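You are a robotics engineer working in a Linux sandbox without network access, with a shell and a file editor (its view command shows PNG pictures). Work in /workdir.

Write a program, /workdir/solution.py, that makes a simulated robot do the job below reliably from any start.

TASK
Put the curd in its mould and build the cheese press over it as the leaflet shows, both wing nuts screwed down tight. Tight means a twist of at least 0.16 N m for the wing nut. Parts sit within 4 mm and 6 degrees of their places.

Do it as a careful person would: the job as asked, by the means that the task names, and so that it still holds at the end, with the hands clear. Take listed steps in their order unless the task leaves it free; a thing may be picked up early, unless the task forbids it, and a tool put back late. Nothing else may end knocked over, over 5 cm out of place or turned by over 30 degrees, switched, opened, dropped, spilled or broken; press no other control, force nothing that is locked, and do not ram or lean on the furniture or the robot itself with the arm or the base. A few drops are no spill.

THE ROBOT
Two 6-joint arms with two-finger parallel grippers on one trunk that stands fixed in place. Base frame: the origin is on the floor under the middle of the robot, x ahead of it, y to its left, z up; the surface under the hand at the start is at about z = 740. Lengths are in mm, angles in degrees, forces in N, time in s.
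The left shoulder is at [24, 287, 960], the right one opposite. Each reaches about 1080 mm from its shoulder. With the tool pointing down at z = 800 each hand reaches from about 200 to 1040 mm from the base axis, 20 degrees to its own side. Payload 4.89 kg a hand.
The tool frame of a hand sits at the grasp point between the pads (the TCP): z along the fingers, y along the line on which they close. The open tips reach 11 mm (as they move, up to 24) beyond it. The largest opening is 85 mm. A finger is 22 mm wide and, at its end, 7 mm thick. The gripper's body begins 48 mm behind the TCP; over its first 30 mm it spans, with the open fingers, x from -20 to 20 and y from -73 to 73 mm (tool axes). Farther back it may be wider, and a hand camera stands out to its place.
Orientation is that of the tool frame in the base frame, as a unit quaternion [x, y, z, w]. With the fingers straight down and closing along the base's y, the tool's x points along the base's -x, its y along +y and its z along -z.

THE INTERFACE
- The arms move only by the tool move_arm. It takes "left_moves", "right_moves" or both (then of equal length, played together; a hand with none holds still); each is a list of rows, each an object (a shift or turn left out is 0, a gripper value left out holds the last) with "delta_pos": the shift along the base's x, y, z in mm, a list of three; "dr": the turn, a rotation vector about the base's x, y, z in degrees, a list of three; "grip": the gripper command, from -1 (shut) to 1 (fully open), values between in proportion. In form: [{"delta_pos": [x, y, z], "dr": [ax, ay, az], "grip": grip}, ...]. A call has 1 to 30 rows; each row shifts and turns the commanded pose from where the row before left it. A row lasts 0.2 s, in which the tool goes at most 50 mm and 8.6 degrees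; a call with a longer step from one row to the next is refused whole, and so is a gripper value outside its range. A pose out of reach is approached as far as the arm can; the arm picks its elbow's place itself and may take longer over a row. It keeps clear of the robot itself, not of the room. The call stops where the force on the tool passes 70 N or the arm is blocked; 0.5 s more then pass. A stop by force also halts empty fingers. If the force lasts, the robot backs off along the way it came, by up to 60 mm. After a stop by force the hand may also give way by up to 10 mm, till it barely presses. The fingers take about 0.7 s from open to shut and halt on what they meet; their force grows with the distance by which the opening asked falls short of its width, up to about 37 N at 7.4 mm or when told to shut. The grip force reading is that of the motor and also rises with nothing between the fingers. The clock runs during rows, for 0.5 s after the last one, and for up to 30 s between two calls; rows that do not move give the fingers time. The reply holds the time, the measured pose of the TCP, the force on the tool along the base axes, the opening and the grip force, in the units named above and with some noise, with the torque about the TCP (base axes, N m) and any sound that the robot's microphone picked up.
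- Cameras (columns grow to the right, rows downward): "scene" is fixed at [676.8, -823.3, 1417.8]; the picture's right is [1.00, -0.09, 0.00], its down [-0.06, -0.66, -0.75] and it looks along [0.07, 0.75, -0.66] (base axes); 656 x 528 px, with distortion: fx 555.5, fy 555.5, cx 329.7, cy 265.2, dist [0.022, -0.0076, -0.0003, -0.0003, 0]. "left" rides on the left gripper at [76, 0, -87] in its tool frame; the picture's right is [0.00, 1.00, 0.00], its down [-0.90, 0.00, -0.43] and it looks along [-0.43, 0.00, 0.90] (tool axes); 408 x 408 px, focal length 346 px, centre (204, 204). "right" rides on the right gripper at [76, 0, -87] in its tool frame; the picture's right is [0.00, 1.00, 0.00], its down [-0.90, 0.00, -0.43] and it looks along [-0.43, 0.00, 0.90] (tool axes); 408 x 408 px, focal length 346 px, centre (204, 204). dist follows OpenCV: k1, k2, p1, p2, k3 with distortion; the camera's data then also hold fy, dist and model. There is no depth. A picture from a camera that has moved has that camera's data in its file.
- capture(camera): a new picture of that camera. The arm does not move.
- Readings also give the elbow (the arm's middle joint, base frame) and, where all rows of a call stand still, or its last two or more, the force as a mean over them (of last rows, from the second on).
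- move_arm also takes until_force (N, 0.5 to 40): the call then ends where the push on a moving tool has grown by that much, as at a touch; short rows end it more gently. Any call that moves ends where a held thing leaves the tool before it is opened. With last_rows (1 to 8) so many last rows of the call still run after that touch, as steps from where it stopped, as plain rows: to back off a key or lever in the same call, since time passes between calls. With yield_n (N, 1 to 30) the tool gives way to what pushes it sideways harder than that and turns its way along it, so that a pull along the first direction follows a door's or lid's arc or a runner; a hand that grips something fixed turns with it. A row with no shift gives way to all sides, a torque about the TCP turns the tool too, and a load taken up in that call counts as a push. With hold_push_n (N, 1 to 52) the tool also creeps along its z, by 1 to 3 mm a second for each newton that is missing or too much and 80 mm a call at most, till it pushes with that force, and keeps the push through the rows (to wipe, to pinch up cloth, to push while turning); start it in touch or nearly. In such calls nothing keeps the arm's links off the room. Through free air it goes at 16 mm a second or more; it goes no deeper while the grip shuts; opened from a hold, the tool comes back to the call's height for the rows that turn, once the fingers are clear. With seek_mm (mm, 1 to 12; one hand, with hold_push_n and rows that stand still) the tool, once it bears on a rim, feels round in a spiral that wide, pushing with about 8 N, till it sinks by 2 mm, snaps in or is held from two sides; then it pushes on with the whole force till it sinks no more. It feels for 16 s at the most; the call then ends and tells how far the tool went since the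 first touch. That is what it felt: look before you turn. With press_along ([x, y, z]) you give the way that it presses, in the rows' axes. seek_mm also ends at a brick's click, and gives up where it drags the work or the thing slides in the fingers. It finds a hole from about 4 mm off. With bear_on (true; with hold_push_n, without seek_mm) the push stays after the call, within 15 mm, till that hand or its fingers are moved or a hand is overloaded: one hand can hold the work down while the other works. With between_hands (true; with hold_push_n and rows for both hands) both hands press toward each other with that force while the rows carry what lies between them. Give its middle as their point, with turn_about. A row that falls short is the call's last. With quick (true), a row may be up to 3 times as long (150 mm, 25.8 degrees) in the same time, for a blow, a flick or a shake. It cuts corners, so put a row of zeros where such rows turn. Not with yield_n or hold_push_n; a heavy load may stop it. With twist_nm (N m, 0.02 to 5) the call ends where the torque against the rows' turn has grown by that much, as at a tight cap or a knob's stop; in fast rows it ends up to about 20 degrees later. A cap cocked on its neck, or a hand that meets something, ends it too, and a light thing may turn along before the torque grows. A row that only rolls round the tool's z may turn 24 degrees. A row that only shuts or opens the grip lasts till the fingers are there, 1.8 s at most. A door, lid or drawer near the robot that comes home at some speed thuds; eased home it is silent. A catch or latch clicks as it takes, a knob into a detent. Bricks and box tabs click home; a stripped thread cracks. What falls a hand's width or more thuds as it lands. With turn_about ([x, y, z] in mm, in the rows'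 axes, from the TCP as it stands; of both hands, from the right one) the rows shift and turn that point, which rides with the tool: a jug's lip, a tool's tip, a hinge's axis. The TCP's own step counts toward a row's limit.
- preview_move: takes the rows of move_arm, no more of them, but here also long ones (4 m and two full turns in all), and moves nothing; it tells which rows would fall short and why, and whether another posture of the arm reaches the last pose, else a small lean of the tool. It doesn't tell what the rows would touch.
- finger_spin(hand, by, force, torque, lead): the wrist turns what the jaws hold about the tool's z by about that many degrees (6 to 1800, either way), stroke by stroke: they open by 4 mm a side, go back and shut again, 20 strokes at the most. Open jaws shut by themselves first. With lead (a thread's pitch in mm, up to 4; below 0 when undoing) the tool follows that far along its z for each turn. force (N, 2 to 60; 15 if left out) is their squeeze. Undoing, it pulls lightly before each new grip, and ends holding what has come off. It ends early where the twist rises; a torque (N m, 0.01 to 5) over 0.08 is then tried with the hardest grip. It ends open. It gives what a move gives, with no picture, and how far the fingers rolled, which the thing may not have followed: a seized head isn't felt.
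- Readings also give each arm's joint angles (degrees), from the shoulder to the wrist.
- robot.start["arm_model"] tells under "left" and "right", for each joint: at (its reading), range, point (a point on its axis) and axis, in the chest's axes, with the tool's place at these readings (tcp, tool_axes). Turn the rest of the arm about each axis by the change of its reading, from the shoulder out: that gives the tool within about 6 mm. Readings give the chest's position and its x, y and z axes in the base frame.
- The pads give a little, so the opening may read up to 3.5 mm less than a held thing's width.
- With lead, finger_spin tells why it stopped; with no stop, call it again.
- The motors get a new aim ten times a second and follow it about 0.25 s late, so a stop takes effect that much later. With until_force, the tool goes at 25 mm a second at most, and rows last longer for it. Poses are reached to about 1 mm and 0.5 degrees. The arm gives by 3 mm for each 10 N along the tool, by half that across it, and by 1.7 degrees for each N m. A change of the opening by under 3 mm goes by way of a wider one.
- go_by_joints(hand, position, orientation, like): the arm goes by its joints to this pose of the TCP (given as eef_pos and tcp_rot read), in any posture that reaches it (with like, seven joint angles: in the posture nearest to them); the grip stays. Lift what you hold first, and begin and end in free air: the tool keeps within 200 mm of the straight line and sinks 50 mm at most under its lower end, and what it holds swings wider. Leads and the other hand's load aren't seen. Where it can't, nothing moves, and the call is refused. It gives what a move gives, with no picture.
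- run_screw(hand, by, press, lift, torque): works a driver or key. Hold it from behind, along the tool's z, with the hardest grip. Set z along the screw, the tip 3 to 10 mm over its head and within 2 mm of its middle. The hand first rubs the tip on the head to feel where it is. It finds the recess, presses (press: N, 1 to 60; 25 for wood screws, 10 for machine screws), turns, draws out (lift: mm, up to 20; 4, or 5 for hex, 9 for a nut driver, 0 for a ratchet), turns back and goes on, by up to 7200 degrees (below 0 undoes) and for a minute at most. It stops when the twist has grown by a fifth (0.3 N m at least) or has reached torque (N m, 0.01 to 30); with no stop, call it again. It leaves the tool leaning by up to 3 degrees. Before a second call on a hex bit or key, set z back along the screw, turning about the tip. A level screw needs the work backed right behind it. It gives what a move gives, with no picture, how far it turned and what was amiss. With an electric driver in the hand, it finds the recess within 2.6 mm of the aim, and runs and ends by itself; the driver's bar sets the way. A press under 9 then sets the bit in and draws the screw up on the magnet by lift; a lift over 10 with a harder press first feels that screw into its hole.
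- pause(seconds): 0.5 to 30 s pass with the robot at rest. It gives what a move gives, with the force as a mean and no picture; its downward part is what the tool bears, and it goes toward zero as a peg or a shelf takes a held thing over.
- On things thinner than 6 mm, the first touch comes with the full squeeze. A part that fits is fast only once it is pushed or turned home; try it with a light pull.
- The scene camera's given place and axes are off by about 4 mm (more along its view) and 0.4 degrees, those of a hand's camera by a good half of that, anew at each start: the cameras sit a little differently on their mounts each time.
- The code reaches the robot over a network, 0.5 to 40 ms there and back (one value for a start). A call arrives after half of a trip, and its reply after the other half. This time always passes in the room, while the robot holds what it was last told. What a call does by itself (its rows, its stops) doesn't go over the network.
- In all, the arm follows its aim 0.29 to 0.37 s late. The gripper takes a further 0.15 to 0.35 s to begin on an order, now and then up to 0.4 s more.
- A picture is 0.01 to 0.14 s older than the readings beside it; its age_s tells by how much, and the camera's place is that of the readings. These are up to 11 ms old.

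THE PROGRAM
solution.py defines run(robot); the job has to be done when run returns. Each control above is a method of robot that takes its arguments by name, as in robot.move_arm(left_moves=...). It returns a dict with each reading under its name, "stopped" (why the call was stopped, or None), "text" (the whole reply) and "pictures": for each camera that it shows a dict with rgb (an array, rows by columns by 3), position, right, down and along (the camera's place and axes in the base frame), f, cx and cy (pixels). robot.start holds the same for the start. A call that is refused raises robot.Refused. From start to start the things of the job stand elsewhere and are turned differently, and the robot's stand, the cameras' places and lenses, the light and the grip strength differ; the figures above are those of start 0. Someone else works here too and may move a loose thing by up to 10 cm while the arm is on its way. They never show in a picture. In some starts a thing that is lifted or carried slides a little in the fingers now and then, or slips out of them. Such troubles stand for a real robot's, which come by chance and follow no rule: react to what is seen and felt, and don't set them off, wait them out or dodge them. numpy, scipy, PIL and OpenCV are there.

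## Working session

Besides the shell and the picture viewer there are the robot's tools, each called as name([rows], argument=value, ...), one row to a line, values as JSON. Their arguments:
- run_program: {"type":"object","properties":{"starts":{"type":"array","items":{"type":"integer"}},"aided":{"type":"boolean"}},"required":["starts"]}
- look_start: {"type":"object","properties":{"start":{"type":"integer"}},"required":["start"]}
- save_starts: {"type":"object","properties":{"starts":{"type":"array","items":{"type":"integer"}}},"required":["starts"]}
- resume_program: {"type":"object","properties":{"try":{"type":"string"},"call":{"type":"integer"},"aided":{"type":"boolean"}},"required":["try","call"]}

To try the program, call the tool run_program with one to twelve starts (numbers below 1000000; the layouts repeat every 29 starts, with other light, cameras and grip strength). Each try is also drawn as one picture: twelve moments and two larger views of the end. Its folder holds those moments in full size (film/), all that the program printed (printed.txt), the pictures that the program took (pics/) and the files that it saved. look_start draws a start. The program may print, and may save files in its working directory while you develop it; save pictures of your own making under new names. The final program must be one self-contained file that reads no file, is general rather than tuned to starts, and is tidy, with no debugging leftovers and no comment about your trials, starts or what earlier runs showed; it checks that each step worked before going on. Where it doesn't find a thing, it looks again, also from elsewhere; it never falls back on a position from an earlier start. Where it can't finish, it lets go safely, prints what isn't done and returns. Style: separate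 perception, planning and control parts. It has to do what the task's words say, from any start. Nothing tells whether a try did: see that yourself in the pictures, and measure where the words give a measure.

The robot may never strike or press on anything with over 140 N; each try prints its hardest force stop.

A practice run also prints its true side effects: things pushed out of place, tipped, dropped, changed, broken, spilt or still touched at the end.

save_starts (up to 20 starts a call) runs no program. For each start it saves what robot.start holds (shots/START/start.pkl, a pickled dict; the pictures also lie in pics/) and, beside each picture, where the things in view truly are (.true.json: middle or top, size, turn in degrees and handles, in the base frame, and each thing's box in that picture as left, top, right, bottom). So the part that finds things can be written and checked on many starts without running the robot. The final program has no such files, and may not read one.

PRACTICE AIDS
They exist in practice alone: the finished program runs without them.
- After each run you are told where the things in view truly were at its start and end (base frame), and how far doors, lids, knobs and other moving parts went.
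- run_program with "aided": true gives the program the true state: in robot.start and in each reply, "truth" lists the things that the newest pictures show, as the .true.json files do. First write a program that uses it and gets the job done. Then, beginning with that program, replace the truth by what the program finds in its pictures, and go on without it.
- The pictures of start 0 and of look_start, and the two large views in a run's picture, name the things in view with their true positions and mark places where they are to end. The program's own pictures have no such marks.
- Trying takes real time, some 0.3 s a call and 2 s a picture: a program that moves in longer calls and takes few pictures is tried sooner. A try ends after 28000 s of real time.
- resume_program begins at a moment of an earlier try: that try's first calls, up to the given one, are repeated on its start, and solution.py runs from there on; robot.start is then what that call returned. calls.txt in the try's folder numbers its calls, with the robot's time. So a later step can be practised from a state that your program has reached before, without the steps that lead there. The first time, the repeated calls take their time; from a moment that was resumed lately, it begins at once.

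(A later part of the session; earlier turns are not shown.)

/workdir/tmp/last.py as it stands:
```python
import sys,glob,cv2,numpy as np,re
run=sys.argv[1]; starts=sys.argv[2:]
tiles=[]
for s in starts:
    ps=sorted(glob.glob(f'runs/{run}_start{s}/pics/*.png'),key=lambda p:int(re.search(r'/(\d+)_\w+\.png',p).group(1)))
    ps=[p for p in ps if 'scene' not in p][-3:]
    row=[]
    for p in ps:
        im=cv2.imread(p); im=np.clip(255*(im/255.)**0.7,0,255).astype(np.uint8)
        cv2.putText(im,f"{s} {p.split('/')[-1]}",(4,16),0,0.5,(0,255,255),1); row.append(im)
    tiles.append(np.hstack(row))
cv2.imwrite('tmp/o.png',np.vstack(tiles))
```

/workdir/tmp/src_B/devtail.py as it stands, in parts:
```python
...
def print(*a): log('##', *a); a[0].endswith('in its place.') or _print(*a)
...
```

run_program(starts=[5035,5036,5037,5038,5039,5040,5041,5042,5043,5044,5045,5046])

```text
start 5035: the program ran to its end; ended at 1809 s after 948 calls; force stops 0; side effects: none; picture: runs/036_start5035/film.png
truly, at the start (base frame, mm): press base middle [810.0, 14.0, 850.0], turned -99.0 degrees; whey pan middle [717.0, 260.0, 751.0], turned -164.0 degrees; cheese mould middle [893.0, 389.0, 777.0], turned 160.0 degrees; wrapped curd middle [655.0, -90.0, 767.0], turned 174.0 degrees; follower disc middle [960.0, 84.0, 756.0], turned -73.0 degrees; blue pusher middle [706.0, 468.0, 758.0], turned 105.0 degrees; press bar middle [833.0, -256.0, 748.0], turned -88.0 degrees; press spring middle [770.0, -353.0, 754.0], turned -20.0 degrees; thick washer middle [691.0, -273.0, 760.0], turned -97.0 degrees; press bar middle [1031.0, -264.0, 748.0], turned -152.0 degrees; press spring middle [997.0, 8.0, 754.0], turned 38.0 degrees; thick washer middle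 [743.0, -279.0, 760.0], turned -97.0 degrees; wing nut middle [683.0, -143.0, 747.0], turned -172.0 degrees; wing nut middle [615.0, -318.0, 751.0], turned -102.0 degrees; curd saucer middle [870.0, 210.0, 748.0], turned -90.0 degrees; peg board middle [717.0, -276.0, 752.0], turned -97.0 degrees
truly, at the end (base frame, mm): press base middle [813.0, 12.0, 850.0], turned -101.0 degrees; whey pan middle [812.0, 13.0, 785.0], turned -141.0 degrees; cheese mould middle [812.0, 12.0, 815.0], turned 106.0 degrees; wrapped curd middle [813.0, 12.0, 809.0], turned 179.0 degrees; follower disc middle [812.0, 12.0, 852.0], turned -53.0 degrees; blue pusher middle [812.0, 12.0, 866.0], turned 23.0 degrees; press bar middle [812.0, 12.0, 892.0], turned -101.0 degrees; press spring middle [798.0, -66.0, 914.0], turned -3.0 degrees; thick washer middle [798.0, -65.0, 946.0], turned -95.0 degrees; press bar middle [813.0, 12.0, 936.0], turned -101.0 degrees; thick washer middle [827.0, 88.0, 946.0], turned -90.0 degrees; wing nut middle [827.0, 89.0, 961.0], turned -45.0 degrees; wing nut middle [798.0, -65.0, 961.0], turned -21.0 degrees
The pan is in its place.
The mould is in its place.
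The curd is in its place.
The follower has slipped from the fingers.
The follower has slipped from the fingers.
The follower is in its place.
The pusher has slipped from the fingers.
The pusher is in its place.
The bar is in its place.
The spring is in its place.
The spring is not between the fingers.
The spring is in its place.
The bar is in its place.
The washer is in its place.
The washer is in its place.
The wing nut is in its place.
The wing nut is in its place.
A wing nut holds against 0.26 N m.
A wing nut holds against 0.27 N m.
A wing nut holds against 0.42 N m.
The press is built and tight.

start 5036: the program ran to its end; ended at 1719 s after 917 calls; force stops 0; side effects: none; picture: runs/036_start5036/film.png
truly, at the start (base frame, mm): press base middle [647.0, 31.0, 850.0], turned 13.0 degrees; whey pan middle [796.0, 472.0, 751.0], turned 93.0 degrees; cheese mould middle [619.0, 266.0, 777.0], turned 4.0 degrees; wrapped curd middle [762.0, 191.0, 767.0], turned -147.0 degrees; blue pusher middle [537.0, 329.0, 758.0], turned -3.0 degrees; press bar middle [518.0, -201.0, 748.0], turned -102.0 degrees; press spring middle [794.0, -92.0, 754.0], turned 144.0 degrees; thick washer middle [612.0, -180.0, 760.0], turned -89.0 degrees; press bar middle [821.0, -214.0, 748.0], turned 166.0 degrees; press spring middle [712.0, -109.0, 748.0], turned 93.0 degrees; thick washer middle [664.0, -178.0, 760.0], turned -89.0 degrees; wing nut middle [723.0, -160.0, 748.0], turned -175.0 degrees; wing nut middle [563.0, -217.0, 747.0], turned 20.0 degrees; curd saucer middle [770.0, 310.0, 748.0], turned -90.0 degrees; peg board middle [638.0, -179.0, 752.0], turned -89.0 degrees
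truly, at the end (base frame, mm): press base middle [647.0, 31.0, 850.0], turned 13.0 degrees; whey pan middle [648.0, 30.0, 785.0], turned 38.0 degrees; cheese mould middle [647.0, 31.0, 815.0], turned -20.0 degrees; follower disc middle [647.0, 30.0, 852.0], turned -26.0 degrees; blue pusher middle [646.0, 30.0, 866.0], turned -38.0 degrees; press bar middle [647.0, 31.0, 936.0], turned 12.0 degrees; thick washer middle [571.0, 14.0, 946.0], turned -103.0 degrees; press bar middle [647.0, 31.0, 892.0], turned -168.0 degrees; thick washer middle [723.0, 48.0, 946.0], turned -137.0 degrees; wing nut middle [723.0, 48.0, 961.0], turned -7.0 degrees; wing nut middle [571.0, 14.0, 961.0], turned 125.0 degrees
The pan is in its place.
The mould is in its place.
The curd is in its place.
The mould was 2.7 mm off the middle.
The follower is in its place.
The pusher is in its place.
The bar is in its place.
The spring is in its place.
The spring is in its place.
The bar is in its place.
The washer is in its place.
The washer is in its place.
The wing nut is in its place.
The wing nut did not sit right in the fingers.
The wing nut has shifted in the fingers.
The wing nut is in its place.
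A wing nut holds against 0.29 N m.
A wing nut holds against 0.27 N m.
A wing nut holds against 0.35 N m.
The press is built and tight.

start 5037: the program ran to its end; ended at 1175 s after 672 calls; force stops 0; side effects: none; picture: runs/036_start5037/film.png
truly, at the start (base frame, mm): press base middle [635.0, -76.0, 850.0], turned -2.0 degrees; whey pan middle [629.0, 166.0, 751.0], turned -89.0 degrees; cheese mould middle [714.0, 283.0, 777.0], turned -23.0 degrees; wrapped curd middle [511.0, 102.0, 767.0], turned 114.0 degrees; follower disc middle [722.0, 406.0, 756.0], turned -177.0 degrees; blue pusher middle [530.0, 258.0, 758.0], turned 78.0 degrees; press bar middle [753.0, -351.0, 748.0], turned -86.0 degrees; press spring middle [699.0, -295.0, 754.0], turned 53.0 degrees; thick washer middle [594.0, -305.0, 760.0], turned -90.0 degrees; press bar middle [869.0, -235.0, 748.0], turned -86.0 degrees; press spring middle [922.0, -281.0, 748.0], turned -85.0 degrees; thick washer middle [646.0, -305.0, 760.0], turned -90.0 degrees; wing nut middle [547.0, -461.0, 751.0], turned -12.0 degrees; wing nut middle [528.0, -315.0, 751.0], turned -31.0 degrees; peg board middle [620.0, -305.0, 752.0], turned -90.0 degrees; curd saucer middle [770.0, 160.0, 748.0], turned -90.0 degrees
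truly, at the end (base frame, mm): press base middle [635.0, -77.0, 850.0], turned -2.0 degrees; whey pan middle [635.0, -78.0, 785.0], turned -106.0 degrees; cheese mould middle [634.0, -77.0, 815.0], turned -52.0 degrees; follower disc middle [634.0, -77.0, 852.0], turned 142.0 degrees; blue pusher middle [633.0, -77.0, 866.0], turned 50.0 degrees; press bar middle [634.0, -77.0, 892.0], turned -2.0 degrees; thick washer middle [557.0, -75.0, 946.0], turned -57.0 degrees; press bar middle [634.0, -78.0, 936.0], turned 178.0 degrees; thick washer middle [712.0, -80.0, 946.0], turned -56.0 degrees; wing nut middle [713.0, -80.0, 961.0], turned 173.0 degrees; wing nut middle [557.0, -74.0, 961.0], turned 166.0 degrees; peg board middle [620.0, -305.0, 752.0], turned -90.0 degrees
The pan is in its place.
The mould is in its place.
The curd is in its place.
The follower is in its place.
The pusher is in its place.
The bar is in its place.
The spring is in its place.
The spring is in its place.
The bar is in its place.
The washer is in its place.
The washer is in its place.
The wing nut is in its place.
The wing nut is in its place.
A wing nut holds against 0.29 N m.
A wing nut holds against 0.29 N m.
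A wing nut holds against 0.27 N m.
The press is built and tight.

start 5038: the program ran to its end; ended at 1336 s after 748 calls; force stops 0; side effects: none; picture: runs/036_start5038/film.png
truly, at the start (base frame, mm): press base middle [660.0, 137.0, 850.0], turned -20.0 degrees; whey pan middle [647.0, 325.0, 751.0], turned 116.0 degrees; cheese mould middle [824.0, 484.0, 777.0], turned 149.0 degrees; wrapped curd middle [876.0, 173.0, 767.0], turned 107.0 degrees; follower disc middle [789.0, 608.0, 756.0], turned 71.0 degrees; blue pusher middle [636.0, 540.0, 758.0], turned 36.0 degrees; press bar middle [789.0, -107.0, 748.0], turned -90.0 degrees; press spring middle [612.0, -1.0, 754.0], turned 72.0 degrees; thick washer middle [635.0, -146.0, 760.0], turned -92.0 degrees; press bar middle [904.0, 4.0, 748.0], turned -92.0 degrees; press spring middle [708.0, -222.0, 764.0], turned 73.0 degrees; thick washer middle [687.0, -148.0, 760.0], turned -92.0 degrees; wing nut middle [564.0, -196.0, 751.0], turned -120.0 degrees; wing nut middle [644.0, -36.0, 754.0], turned 94.0 degrees; peg board middle [661.0, -147.0, 752.0], turned -92.0 degrees; curd saucer middle [820.0, 360.0, 748.0], turned -90.0 degrees
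truly, at the end (base frame, mm): press base middle [659.0, 136.0, 850.0], turned -20.0 degrees; whey pan middle [659.0, 138.0, 785.0], turned 84.0 degrees; cheese mould middle [658.0, 137.0, 815.0], turned 138.0 degrees; follower disc middle [658.0, 137.0, 852.0], turned 63.0 degrees; blue pusher middle [659.0, 137.0, 866.0], turned 25.0 degrees; press bar middle [660.0, 136.0, 892.0], turned 160.0 degrees; press spring middle [733.0, 109.0, 914.0], turned 97.0 degrees; thick washer middle [732.0, 109.0, 946.0], turned -25.0 degrees; press bar middle [660.0, 136.0, 936.0], turned -21.0 degrees; press spring middle [587.0, 163.0, 914.0], turned 122.0 degrees; thick washer middle [587.0, 164.0, 946.0], turned -61.0 degrees; wing nut middle [732.0, 109.0, 961.0], turned 2.0 degrees; wing nut middle [586.0, 164.0, 961.0], turned -32.0 degrees
The pan has slipped from the fingers.
The pan is in its place.
The mould is in its place.
The curd is in its place.
The follower is in its place.
The pusher is in its place.
The bar is in its place.
The spring is in its place.
The spring is in its place.
The bar is in its place.
The washer is in its place.
The washer is in its place.
The wing nut is in its place.
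The wing nut is in its place.
A wing nut holds against 0.28 N m.
A wing nut holds against 0.26 N m.
A wing nut holds against 0.26 N m.
The press is built and tight.

start 5039: the program ran to its end; ended at 1564 s after 882 calls; force stops 0; side effects: none; picture: runs/036_start5039/film.png
truly, at the start (base frame, mm): press base middle [723.0, -17.0, 850.0], turned -2.0 degrees; whey pan middle [626.0, 270.0, 751.0], turned 55.0 degrees; cheese mould middle [633.0, 114.0, 777.0], turned -134.0 degrees; wrapped curd middle [802.0, 464.0, 767.0], turned -95.0 degrees; follower disc middle [785.0, 141.0, 756.0], turned 35.0 degrees; blue pusher middle [634.0, 401.0, 758.0], turned 131.0 degrees; press bar middle [779.0, -208.0, 748.0], turned -100.0 degrees; press spring middle [559.0, -261.0, 754.0], turned 29.0 degrees; thick washer middle [649.0, -220.0, 760.0], turned -90.0 degrees; press bar middle [925.0, -271.0, 748.0], turned 129.0 degrees; press spring middle [577.0, 14.0, 754.0], turned 154.0 degrees; thick washer middle [701.0, -220.0, 760.0], turned -90.0 degrees; wing nut middle [675.0, -346.0, 748.0], turned 8.0 degrees; wing nut middle [594.0, -151.0, 751.0], turned -44.0 degrees; peg board middle [675.0, -220.0, 752.0], turned -90.0 degrees; curd saucer middle [820.0, 260.0, 748.0], turned -90.0 degrees
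truly, at the end (base frame, mm): press base middle [723.0, -18.0, 850.0], turned -3.0 degrees; whey pan middle [724.0, -18.0, 785.0], turned 11.0 degrees; cheese mould middle [723.0, -18.0, 815.0], turned -157.0 degrees; follower disc middle [723.0, -19.0, 852.0], turned 17.0 degrees; blue pusher middle [723.0, -19.0, 866.0], turned 93.0 degrees; press bar middle [723.0, -19.0, 892.0], turned 177.0 degrees; thick washer middle [645.0, -15.0, 946.0], turned -29.0 degrees; press bar middle [722.0, -19.0, 936.0], turned 177.0 degrees; thick washer middle [801.0, -22.0, 946.0], turned -32.0 degrees; wing nut middle [801.0, -22.0, 961.0], turned 178.0 degrees; wing nut middle [645.0, -15.0, 961.0], turned 174.0 degrees
The pan is in its place.
The mould is in its place.
The curd is in its place.
The mould was 3.8 mm off the middle.
The follower is in its place.
The pusher is in its place.
The bar is in its place.
The spring would not go into its place.
The spring is in its place.
The spring is in its place.
The bar is in its place.
The washer is in its place.
The washer is in its place.
The wing nut is in its place.
The wing nut is in its place.
A wing nut holds against 0.28 N m.
A wing nut holds against 0.25 N m.
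A wing nut holds against 0.29 N m.
The press is built and tight.

start 5040: the program ran to its end; ended at 1272 s after 717 calls; force stops 0; side effects: none; picture: runs/036_start5040/film.png
truly, at the start (base frame, mm): press base middle [747.0, 25.0, 850.0], turned -17.0 degrees; whey pan middle [646.0, 210.0, 751.0], turned -74.0 degrees; cheese mould middle [591.0, 369.0, 777.0], turned -154.0 degrees; wrapped curd middle [894.0, 270.0, 767.0], turned 9.0 degrees; follower disc middle [958.0, 376.0, 756.0], turned 148.0 degrees; blue pusher middle [717.0, 321.0, 758.0], turned -105.0 degrees; press bar middle [558.0, -235.0, 748.0], turned -82.0 degrees; press spring middle [862.0, -210.0, 754.0], turned 61.0 degrees; thick washer middle [651.0, -314.0, 760.0], turned -99.0 degrees; press bar middle [921.0, -223.0, 748.0], turned 89.0 degrees; press spring middle [580.0, -103.0, 754.0], turned -110.0 degrees; thick washer middle [702.0, -322.0, 760.0], turned -99.0 degrees; wing nut middle [769.0, -175.0, 751.0], turned 152.0 degrees; wing nut middle [787.0, -375.0, 751.0], turned -60.0 degrees; peg board middle [677.0, -318.0, 752.0], turned -99.0 degrees; curd saucer middle [820.0, 210.0, 748.0], turned -90.0 degrees
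truly, at the end (base frame, mm): press base middle [736.0, 28.0, 850.0], turned -17.0 degrees; whey pan middle [736.0, 28.0, 785.0], turned -73.0 degrees; cheese mould middle [735.0, 27.0, 815.0], turned 150.0 degrees; follower disc middle [735.0, 28.0, 852.0], turned 96.0 degrees; blue pusher middle [735.0, 28.0, 866.0], turned -155.0 degrees; press bar middle [735.0, 27.0, 892.0], turned -17.0 degrees; thick washer middle [810.0, 4.0, 946.0], turned -22.0 degrees; press bar middle [735.0, 27.0, 936.0], turned -18.0 degrees; thick washer middle [661.0, 51.0, 946.0], turned 1.0 degrees; wing nut middle [810.0, 4.0, 961.0], turned -14.0 degrees; wing nut middle [661.0, 51.0, 961.0], turned 178.0 degrees; peg board middle [677.0, -318.0, 752.0], turned -99.0 degrees
The pan is in its place.
The mould is in its place.
The curd is in its place.
The follower is in its place.
The pusher is in its place.
The bar is in its place.
The spring is in its place.
The spring is in its place.
The bar is in its place.
The washer is in its place.
The washer is in its place.
The wing nut is in its place.
The wing nut is in its place.
A wing nut holds against 0.28 N m.
A wing nut holds against 0.28 N m.
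A wing nut holds against 0.29 N m.
The press is built and tight.

start 5041: the program ran to its end; ended at 1236 s after 705 calls; force stops 0; side effects: none; picture: runs/036_start5041/film.png
truly, at the start (base frame, mm): press base middle [736.0, -60.0, 850.0], turned 39.0 degrees; whey pan middle [632.0, 144.0, 751.0], turned -96.0 degrees; cheese mould middle [509.0, 142.0, 777.0], turned -119.0 degrees; wrapped curd middle [843.0, 292.0, 767.0], turned -151.0 degrees; follower disc middle [635.0, 372.0, 756.0], turned 68.0 degrees; blue pusher middle [751.0, 274.0, 758.0], turned -66.0 degrees; press bar middle [752.0, -361.0, 748.0], turned -80.0 degrees; press spring middle [699.0, -209.0, 754.0], turned -116.0 degrees; thick washer middle [583.0, -307.0, 760.0], turned -89.0 degrees; press bar middle [852.0, -300.0, 748.0], turned -79.0 degrees; press spring middle [563.0, -93.0, 754.0], turned -102.0 degrees; thick washer middle [635.0, -306.0, 760.0], turned -89.0 degrees; wing nut middle [647.0, -457.0, 751.0], turned -143.0 degrees; wing nut middle [548.0, -153.0, 751.0], turned 105.0 degrees; peg board middle [609.0, -307.0, 752.0], turned -89.0 degrees; curd saucer middle [770.0, 160.0, 748.0], turned -90.0 degrees
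truly, at the end (base frame, mm): press base middle [736.0, -60.0, 850.0], turned 39.0 degrees; whey pan middle [737.0, -61.0, 785.0], turned -99.0 degrees; cheese mould middle [736.0, -61.0, 815.0], turned -130.0 degrees; follower disc middle [736.0, -60.0, 852.0], turned 31.0 degrees; blue pusher middle [735.0, -60.0, 866.0], turned -82.0 degrees; press bar middle [735.0, -61.0, 892.0], turned 38.0 degrees; thick washer middle [674.0, -110.0, 946.0], turned -30.0 degrees; press bar middle [735.0, -61.0, 936.0], turned 39.0 degrees; thick washer middle [796.0, -12.0, 946.0], turned 9.0 degrees; wing nut middle [797.0, -12.0, 961.0], turned -14.0 degrees; wing nut middle [675.0, -109.0, 961.0], turned -80.0 degrees; peg board middle [609.0, -307.0, 752.0], turned -89.0 degrees
The pan is in its place.
The mould is in its place.
The curd is in its place.
The follower is in its place.
The pusher is in its place.
The bar is in its place.
The spring is in its place.
The spring is in its place.
The bar is in its place.
The washer is in its place.
The washer is in its place.
The wing nut is in its place.
The wing nut is in its place.
A wing nut holds against 0.25 N m.
A wing nut holds against 0.26 N m.
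A wing nut holds against 0.30 N m.
The press is built and tight.

start 5042: the program ran to its end; ended at 1196 s after 657 calls; force stops 0; side effects: none; picture: runs/036_start5042/film.png
truly, at the start (base frame, mm): press base middle [777.0, 60.0, 850.0], turned 114.0 degrees; whey pan middle [595.0, 282.0, 751.0], turned 174.0 degrees; cheese mould middle [722.0, 389.0, 777.0], turned 7.0 degrees; wrapped curd middle [882.0, 249.0, 767.0], turned 62.0 degrees; follower disc middle [841.0, 435.0, 756.0], turned -142.0 degrees; blue pusher middle [610.0, 395.0, 758.0], turned -62.0 degrees; press bar middle [864.0, -225.0, 748.0], turned 100.0 degrees; press spring middle [728.0, -240.0, 754.0], turned -65.0 degrees; thick washer middle [599.0, -220.0, 760.0], turned -90.0 degrees; press bar middle [770.0, -209.0, 748.0], turned -86.0 degrees; press spring middle [634.0, -107.0, 754.0], turned -145.0 degrees; thick washer middle [651.0, -220.0, 760.0], turned -90.0 degrees; wing nut middle [591.0, -360.0, 751.0], turned -27.0 degrees; wing nut middle [546.0, -188.0, 751.0], turned 154.0 degrees; peg board middle [625.0, -220.0, 752.0], turned -90.0 degrees; curd saucer middle [770.0, 260.0, 748.0], turned -90.0 degrees
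truly, at the end (base frame, mm): press base middle [776.0, 60.0, 850.0], turned 114.0 degrees; whey pan middle [777.0, 61.0, 785.0], turned 130.0 degrees; cheese mould middle [776.0, 59.0, 815.0], turned -17.0 degrees; wrapped curd middle [775.0, 58.0, 809.0], turned 44.0 degrees; follower disc middle [776.0, 61.0, 852.0], turned -175.0 degrees; blue pusher middle [776.0, 61.0, 866.0], turned -91.0 degrees; press bar middle [776.0, 61.0, 936.0], turned -66.0 degrees; press spring middle [807.0, -10.0, 914.0], turned -53.0 degrees; thick washer middle [744.0, 131.0, 946.0], turned -19.0 degrees; press bar middle [776.0, 61.0, 892.0], turned 114.0 degrees; press spring middle [743.0, 132.0, 914.0], turned -119.0 degrees; thick washer middle [808.0, -11.0, 946.0], turned -122.0 degrees; wing nut middle [808.0, -11.0, 961.0], turned 145.0 degrees; wing nut middle [744.0, 131.0, 961.0], turned -36.0 degrees
The pan is in its place.
The mould is in its place.
The curd is in its place.
The follower is in its place.
The pusher is in its place.
The bar is in its place.
The spring is in its place.
The spring is in its place.
The bar is in its place.
The washer is in its place.
The washer is in its place.
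The wing nut is in its place.
The wing nut is in its place.
A wing nut holds against 0.34 N m.
A wing nut holds against 0.26 N m.
A wing nut holds against 0.39 N m.
The press is built and tight.

start 5043: the program ran to its end; ended at 1389 s after 792 calls; force stops 0; side effects: none; picture: runs/036_start5043/film.png
truly, at the start (base frame, mm): press base middle [690.0, 88.0, 850.0], turned 8.0 degrees; whey pan middle [592.0, 288.0, 751.0], turned 178.0 degrees; cheese mould middle [688.0, 443.0, 777.0], turned -72.0 degrees; wrapped curd middle [874.0, 230.0, 767.0], turned -3.0 degrees; follower disc middle [646.0, 566.0, 756.0], turned 20.0 degrees; blue pusher middle [512.0, 118.0, 758.0], turned -128.0 degrees; press bar middle [833.0, -240.0, 748.0], turned -76.0 degrees; press spring middle [518.0, -142.0, 754.0], turned -152.0 degrees; thick washer middle [614.0, -204.0, 760.0], turned -87.0 degrees; press bar middle [864.0, 46.0, 748.0], turned -87.0 degrees; press spring middle [836.0, -132.0, 748.0], turned 124.0 degrees; thick washer middle [665.0, -201.0, 760.0], turned -87.0 degrees; wing nut middle [783.0, -59.0, 751.0], turned -84.0 degrees; wing nut middle [541.0, -268.0, 751.0], turned 60.0 degrees; peg board middle [639.0, -202.0, 752.0], turned -87.0 degrees; curd saucer middle [770.0, 260.0, 748.0], turned -90.0 degrees
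truly, at the end (base frame, mm): press base middle [690.0, 86.0, 850.0], turned 8.0 degrees; whey pan middle [689.0, 87.0, 785.0], turned 157.0 degrees; cheese mould middle [689.0, 86.0, 815.0], turned -115.0 degrees; follower disc middle [690.0, 86.0, 852.0], turned -35.0 degrees; blue pusher middle [689.0, 86.0, 866.0], turned -124.0 degrees; press bar middle [690.0, 86.0, 892.0], turned 8.0 degrees; thick washer middle [612.0, 74.0, 946.0], turned -47.0 degrees; press bar middle [690.0, 86.0, 936.0], turned -172.0 degrees; thick washer middle [767.0, 98.0, 946.0], turned -85.0 degrees; wing nut middle [767.0, 98.0, 961.0], turned -34.0 degrees; wing nut middle [613.0, 75.0, 961.0], turned -179.0 degrees
The pan is in its place.
The mould is in its place.
The curd is in its place.
The follower is in its place.
The pusher is in its place.
The bar is in its place.
The spring is in its place.
The spring is in its place.
The bar is in its place.
The washer is in its place.
The washer is in its place.
The wing nut is in its place.
The wing nut is in its place.
A wing nut holds against 0.30 N m.
A wing nut holds against 0.26 N m.
A wing nut holds against 0.26 N m.
The press is built and tight.

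start 5044: the program ran to its end; ended at 1319 s after 714 calls; force stops 0; side effects: none; picture: runs/036_start5044/film.png
truly, at the start (base frame, mm): press base middle [782.0, -126.0, 850.0], turned -1.0 degrees; whey pan middle [974.0, -50.0, 751.0], turned -69.0 degrees; cheese mould middle [715.0, 69.0, 777.0], turned 54.0 degrees; wrapped curd middle [691.0, 234.0, 767.0], turned -179.0 degrees; follower disc middle [835.0, 12.0, 756.0], turned 76.0 degrees; blue pusher middle [732.0, 347.0, 758.0], turned 61.0 degrees; press bar middle [844.0, -516.0, 748.0], turned 13.0 degrees; press spring middle [869.0, -327.0, 754.0], turned 77.0 degrees; thick washer middle [738.0, -308.0, 760.0], turned -93.0 degrees; press bar middle [995.0, -365.0, 748.0], turned 117.0 degrees; press spring middle [896.0, -376.0, 754.0], turned -7.0 degrees; thick washer middle [790.0, -310.0, 760.0], turned -93.0 degrees; wing nut middle [676.0, -442.0, 751.0], turned 67.0 degrees; wing nut middle [1012.0, -204.0, 751.0], turned 8.0 degrees; peg board middle [764.0, -309.0, 752.0], turned -93.0 degrees
truly, at the end (base frame, mm): press base middle [782.0, -126.0, 850.0], turned -1.0 degrees; whey pan middle [782.0, -126.0, 785.0], turned -118.0 degrees; cheese mould middle [782.0, -126.0, 815.0], turned 55.0 degrees; follower disc middle [782.0, -126.0, 852.0], turned 86.0 degrees; blue pusher middle [783.0, -126.0, 866.0], turned 66.0 degrees; press bar middle [783.0, -126.0, 892.0], turned -1.0 degrees; thick washer middle [860.0, -127.0, 946.0], turned -134.0 degrees; press bar middle [781.0, -126.0, 936.0], turned 179.0 degrees; press spring middle [704.0, -125.0, 914.0], turned 26.0 degrees; thick washer middle [704.0, -125.0, 946.0], turned -132.0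 degrees; wing nut middle [860.0, -127.0, 961.0], turned 164.0 degrees; wing nut middle [704.0, -125.0, 961.0], turned 126.0 degrees
The pan is in its place.
The mould is in its place.
The curd is in its place.
The follower is in its place.
The pusher is in its place.
The bar is in its place.
The spring is in its place.
The spring is in its place.
The bar is in its place.
The washer is in its place.
The washer is in its place.
The wing nut is in its place.
The wing nut is in its place.
A wing nut holds against 0.30 N m.
A wing nut holds against 0.28 N m.
A wing nut holds against 0.30 N m.
The press is built and tight.

start 5045: the program ran to its end; ended at 1642 s after 865 calls; force stops 0; side effects: none; picture: runs/036_start5045/film.png
truly, at the start (base frame, mm): press base middle [805.0, 62.0, 850.0], turned -90.0 degrees; whey pan middle [661.0, 105.0, 751.0], turned 174.0 degrees; cheese mould middle [641.0, 299.0, 777.0], turned -155.0 degrees; wrapped curd middle [937.0, 66.0, 767.0], turned 107.0 degrees; follower disc middle [743.0, 242.0, 756.0], turned -10.0 degrees; blue pusher middle [666.0, 449.0, 758.0], turned 139.0 degrees; press bar middle [806.0, -223.0, 748.0], turned -90.0 degrees; press spring middle [866.0, -292.0, 754.0], turned 15.0 degrees; thick washer middle [683.0, -210.0, 760.0], turned -92.0 degrees; press bar middle [1007.0, -225.0, 748.0], turned 174.0 degrees; press spring middle [660.0, -36.0, 754.0], turned -98.0 degrees; thick washer middle [735.0, -211.0, 760.0], turned -92.0 degrees; wing nut middle [643.0, -335.0, 751.0], turned -172.0 degrees; wing nut middle [628.0, -113.0, 751.0], turned -101.0 degrees; peg board middle [709.0, -211.0, 752.0], turned -92.0 degrees; curd saucer middle [870.0, 260.0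, 748.0], turned -90.0 degrees
truly, at the end (base frame, mm): press base middle [806.0, 62.0, 850.0], turned -90.0 degrees; whey pan middle [806.0, 62.0, 785.0], turned 177.0 degrees; cheese mould middle [805.0, 62.0, 815.0], turned 174.0 degrees; follower disc middle [805.0, 62.0, 852.0], turned -21.0 degrees; blue pusher middle [805.0, 62.0, 866.0], turned 99.0 degrees; press bar middle [805.0, 63.0, 936.0], turned 90.0 degrees; press spring middle [806.0, 140.0, 914.0], turned 57.0 degrees; thick washer middle [805.0, -15.0, 946.0], turned -25.0 degrees; press bar middle [805.0, 63.0, 892.0], turned 90.0 degrees; press spring middle [805.0, -15.0, 914.0], turned -93.0 degrees; thick washer middle [806.0, 141.0, 946.0], turned 13.0 degrees; wing nut middle [805.0, -16.0, 961.0], turned -13.0 degrees; wing nut middle [806.0, 140.0, 961.0], turned 137.0 degrees
The pan is in its place.
The mould is in its place.
The curd is in its place.
The follower is in its place.
The pusher is in its place.
The bar is in its place.
The spring is in its place.
The spring has shifted in the fingers.
The spring is in its place.
The bar is in its place.
The washer is in its place.
The washer has slipped from the fingers.
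The washer is in its place.
The wing nut is in its place.
The wing nut is in its place.
A wing nut holds against 0.27 N m.
A wing nut holds against 0.32 N m.
A wing nut holds against 0.27 N m.
The press is built and tight.

start 5046: the program ran to its end; ended at 1226 s after 706 calls; force stops 0; side effects: none; picture: runs/036_start5046/film.png
truly, at the start (base frame, mm): press base middle [734.0, -45.0, 850.0], turned -90.0 degrees; whey pan middle [733.0, 191.0, 751.0], turned -78.0 degrees; cheese mould middle [639.0, 335.0, 777.0], turned 143.0 degrees; wrapped curd middle [621.0, 91.0, 767.0], turned 179.0 degrees; follower disc middle [888.0, 278.0, 756.0], turned 134.0 degrees; blue pusher middle [838.0, 365.0, 758.0], turned -139.0 degrees; press bar middle [865.0, -318.0, 748.0], turned -104.0 degrees; press spring middle [895.0, -57.0, 754.0], turned -61.0 degrees; thick washer middle [657.0, -363.0, 760.0], turned -67.0 degrees; press bar middle [915.0, -162.0, 748.0], turned -174.0 degrees; press spring middle [632.0, -182.0, 754.0], turned 28.0 degrees; thick washer middle [705.0, -342.0, 760.0], turned -67.0 degrees; wing nut middle [595.0, -344.0, 751.0], turned 7.0 degrees; wing nut middle [770.0, -456.0, 747.0], turned 16.0 degrees; curd saucer middle [870.0, 160.0, 748.0], turned -90.0 degrees; peg board middle [681.0, -353.0, 752.0], turned -67.0 degrees
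truly, at the end (base frame, mm): press base middle [734.0, -45.0, 850.0], turned -90.0 degrees; whey pan middle [734.0, -45.0, 785.0], turned -140.0 degrees; cheese mould middle [733.0, -45.0, 815.0], turned 112.0 degrees; wrapped curd middle [733.0, -46.0, 809.0], turned 167.0 degrees; follower disc middle [732.0, -45.0, 852.0], turned 103.0 degrees; blue pusher middle [732.0, -45.0, 866.0], turned -172.0 degrees; press bar middle [733.0, -46.0, 936.0], turned -90.0 degrees; thick washer middle [733.0, 33.0, 946.0], turned -39.0 degrees; press bar middle [734.0, -45.0, 892.0], turned -90.0 degrees; press spring middle [734.0, -123.0, 914.0], turned 32.0 degrees; thick washer middle [734.0, -123.0, 946.0], turned -69.0 degrees; wing nut middle [734.0, -123.0, 961.0], turned 163.0 degrees; wing nut middle [734.0, 33.0, 961.0], turned 136.0 degrees; peg board middle [681.0, -353.0, 752.0], turned -67.0 degrees
The pan is in its place.
The mould is in its place.
The curd is in its place.
The follower is in its place.
The pusher is in its place.
The bar is in its place.
The spring is in its place.
The spring is in its place.
The bar is in its place.
The washer is in its place.
The washer is in its place.
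The wing nut is in its place.
The wing nut is in its place.
A wing nut holds against 0.26 N m.
A wing nut holds against 0.28 N m.
A wing nut holds against 0.28 N m.
The press is built and tight.
```

```bash
cd /workdir
python3 - <<'E'
import cv2,glob,numpy as np
t=[]
for s in (5035,5039,5036,5043):
    f=sorted(glob.glob(f'runs/036_start{s}/film/*.png'))
    ims=[cv2.imread(p) for p in f[-3:]]
    ims=[np.clip(255*(i/255.)**0.7,0,255).astype(np.uint8) for i in ims]
    for i,p in zip(ims,f[-3:]): cv2.putText(i,f"{s} {p.split('/')[-1]}",(4,16),0,0.5,(0,255,255),1)
    t.append(np.hstack(ims))
o=np.vstack(t); print(o.shape); cv2.imwrite('tmp/o2.png',o)
E
python3 tmp/last.py 036 5035 5039
```

```text
(1600, 1920, 3)
```

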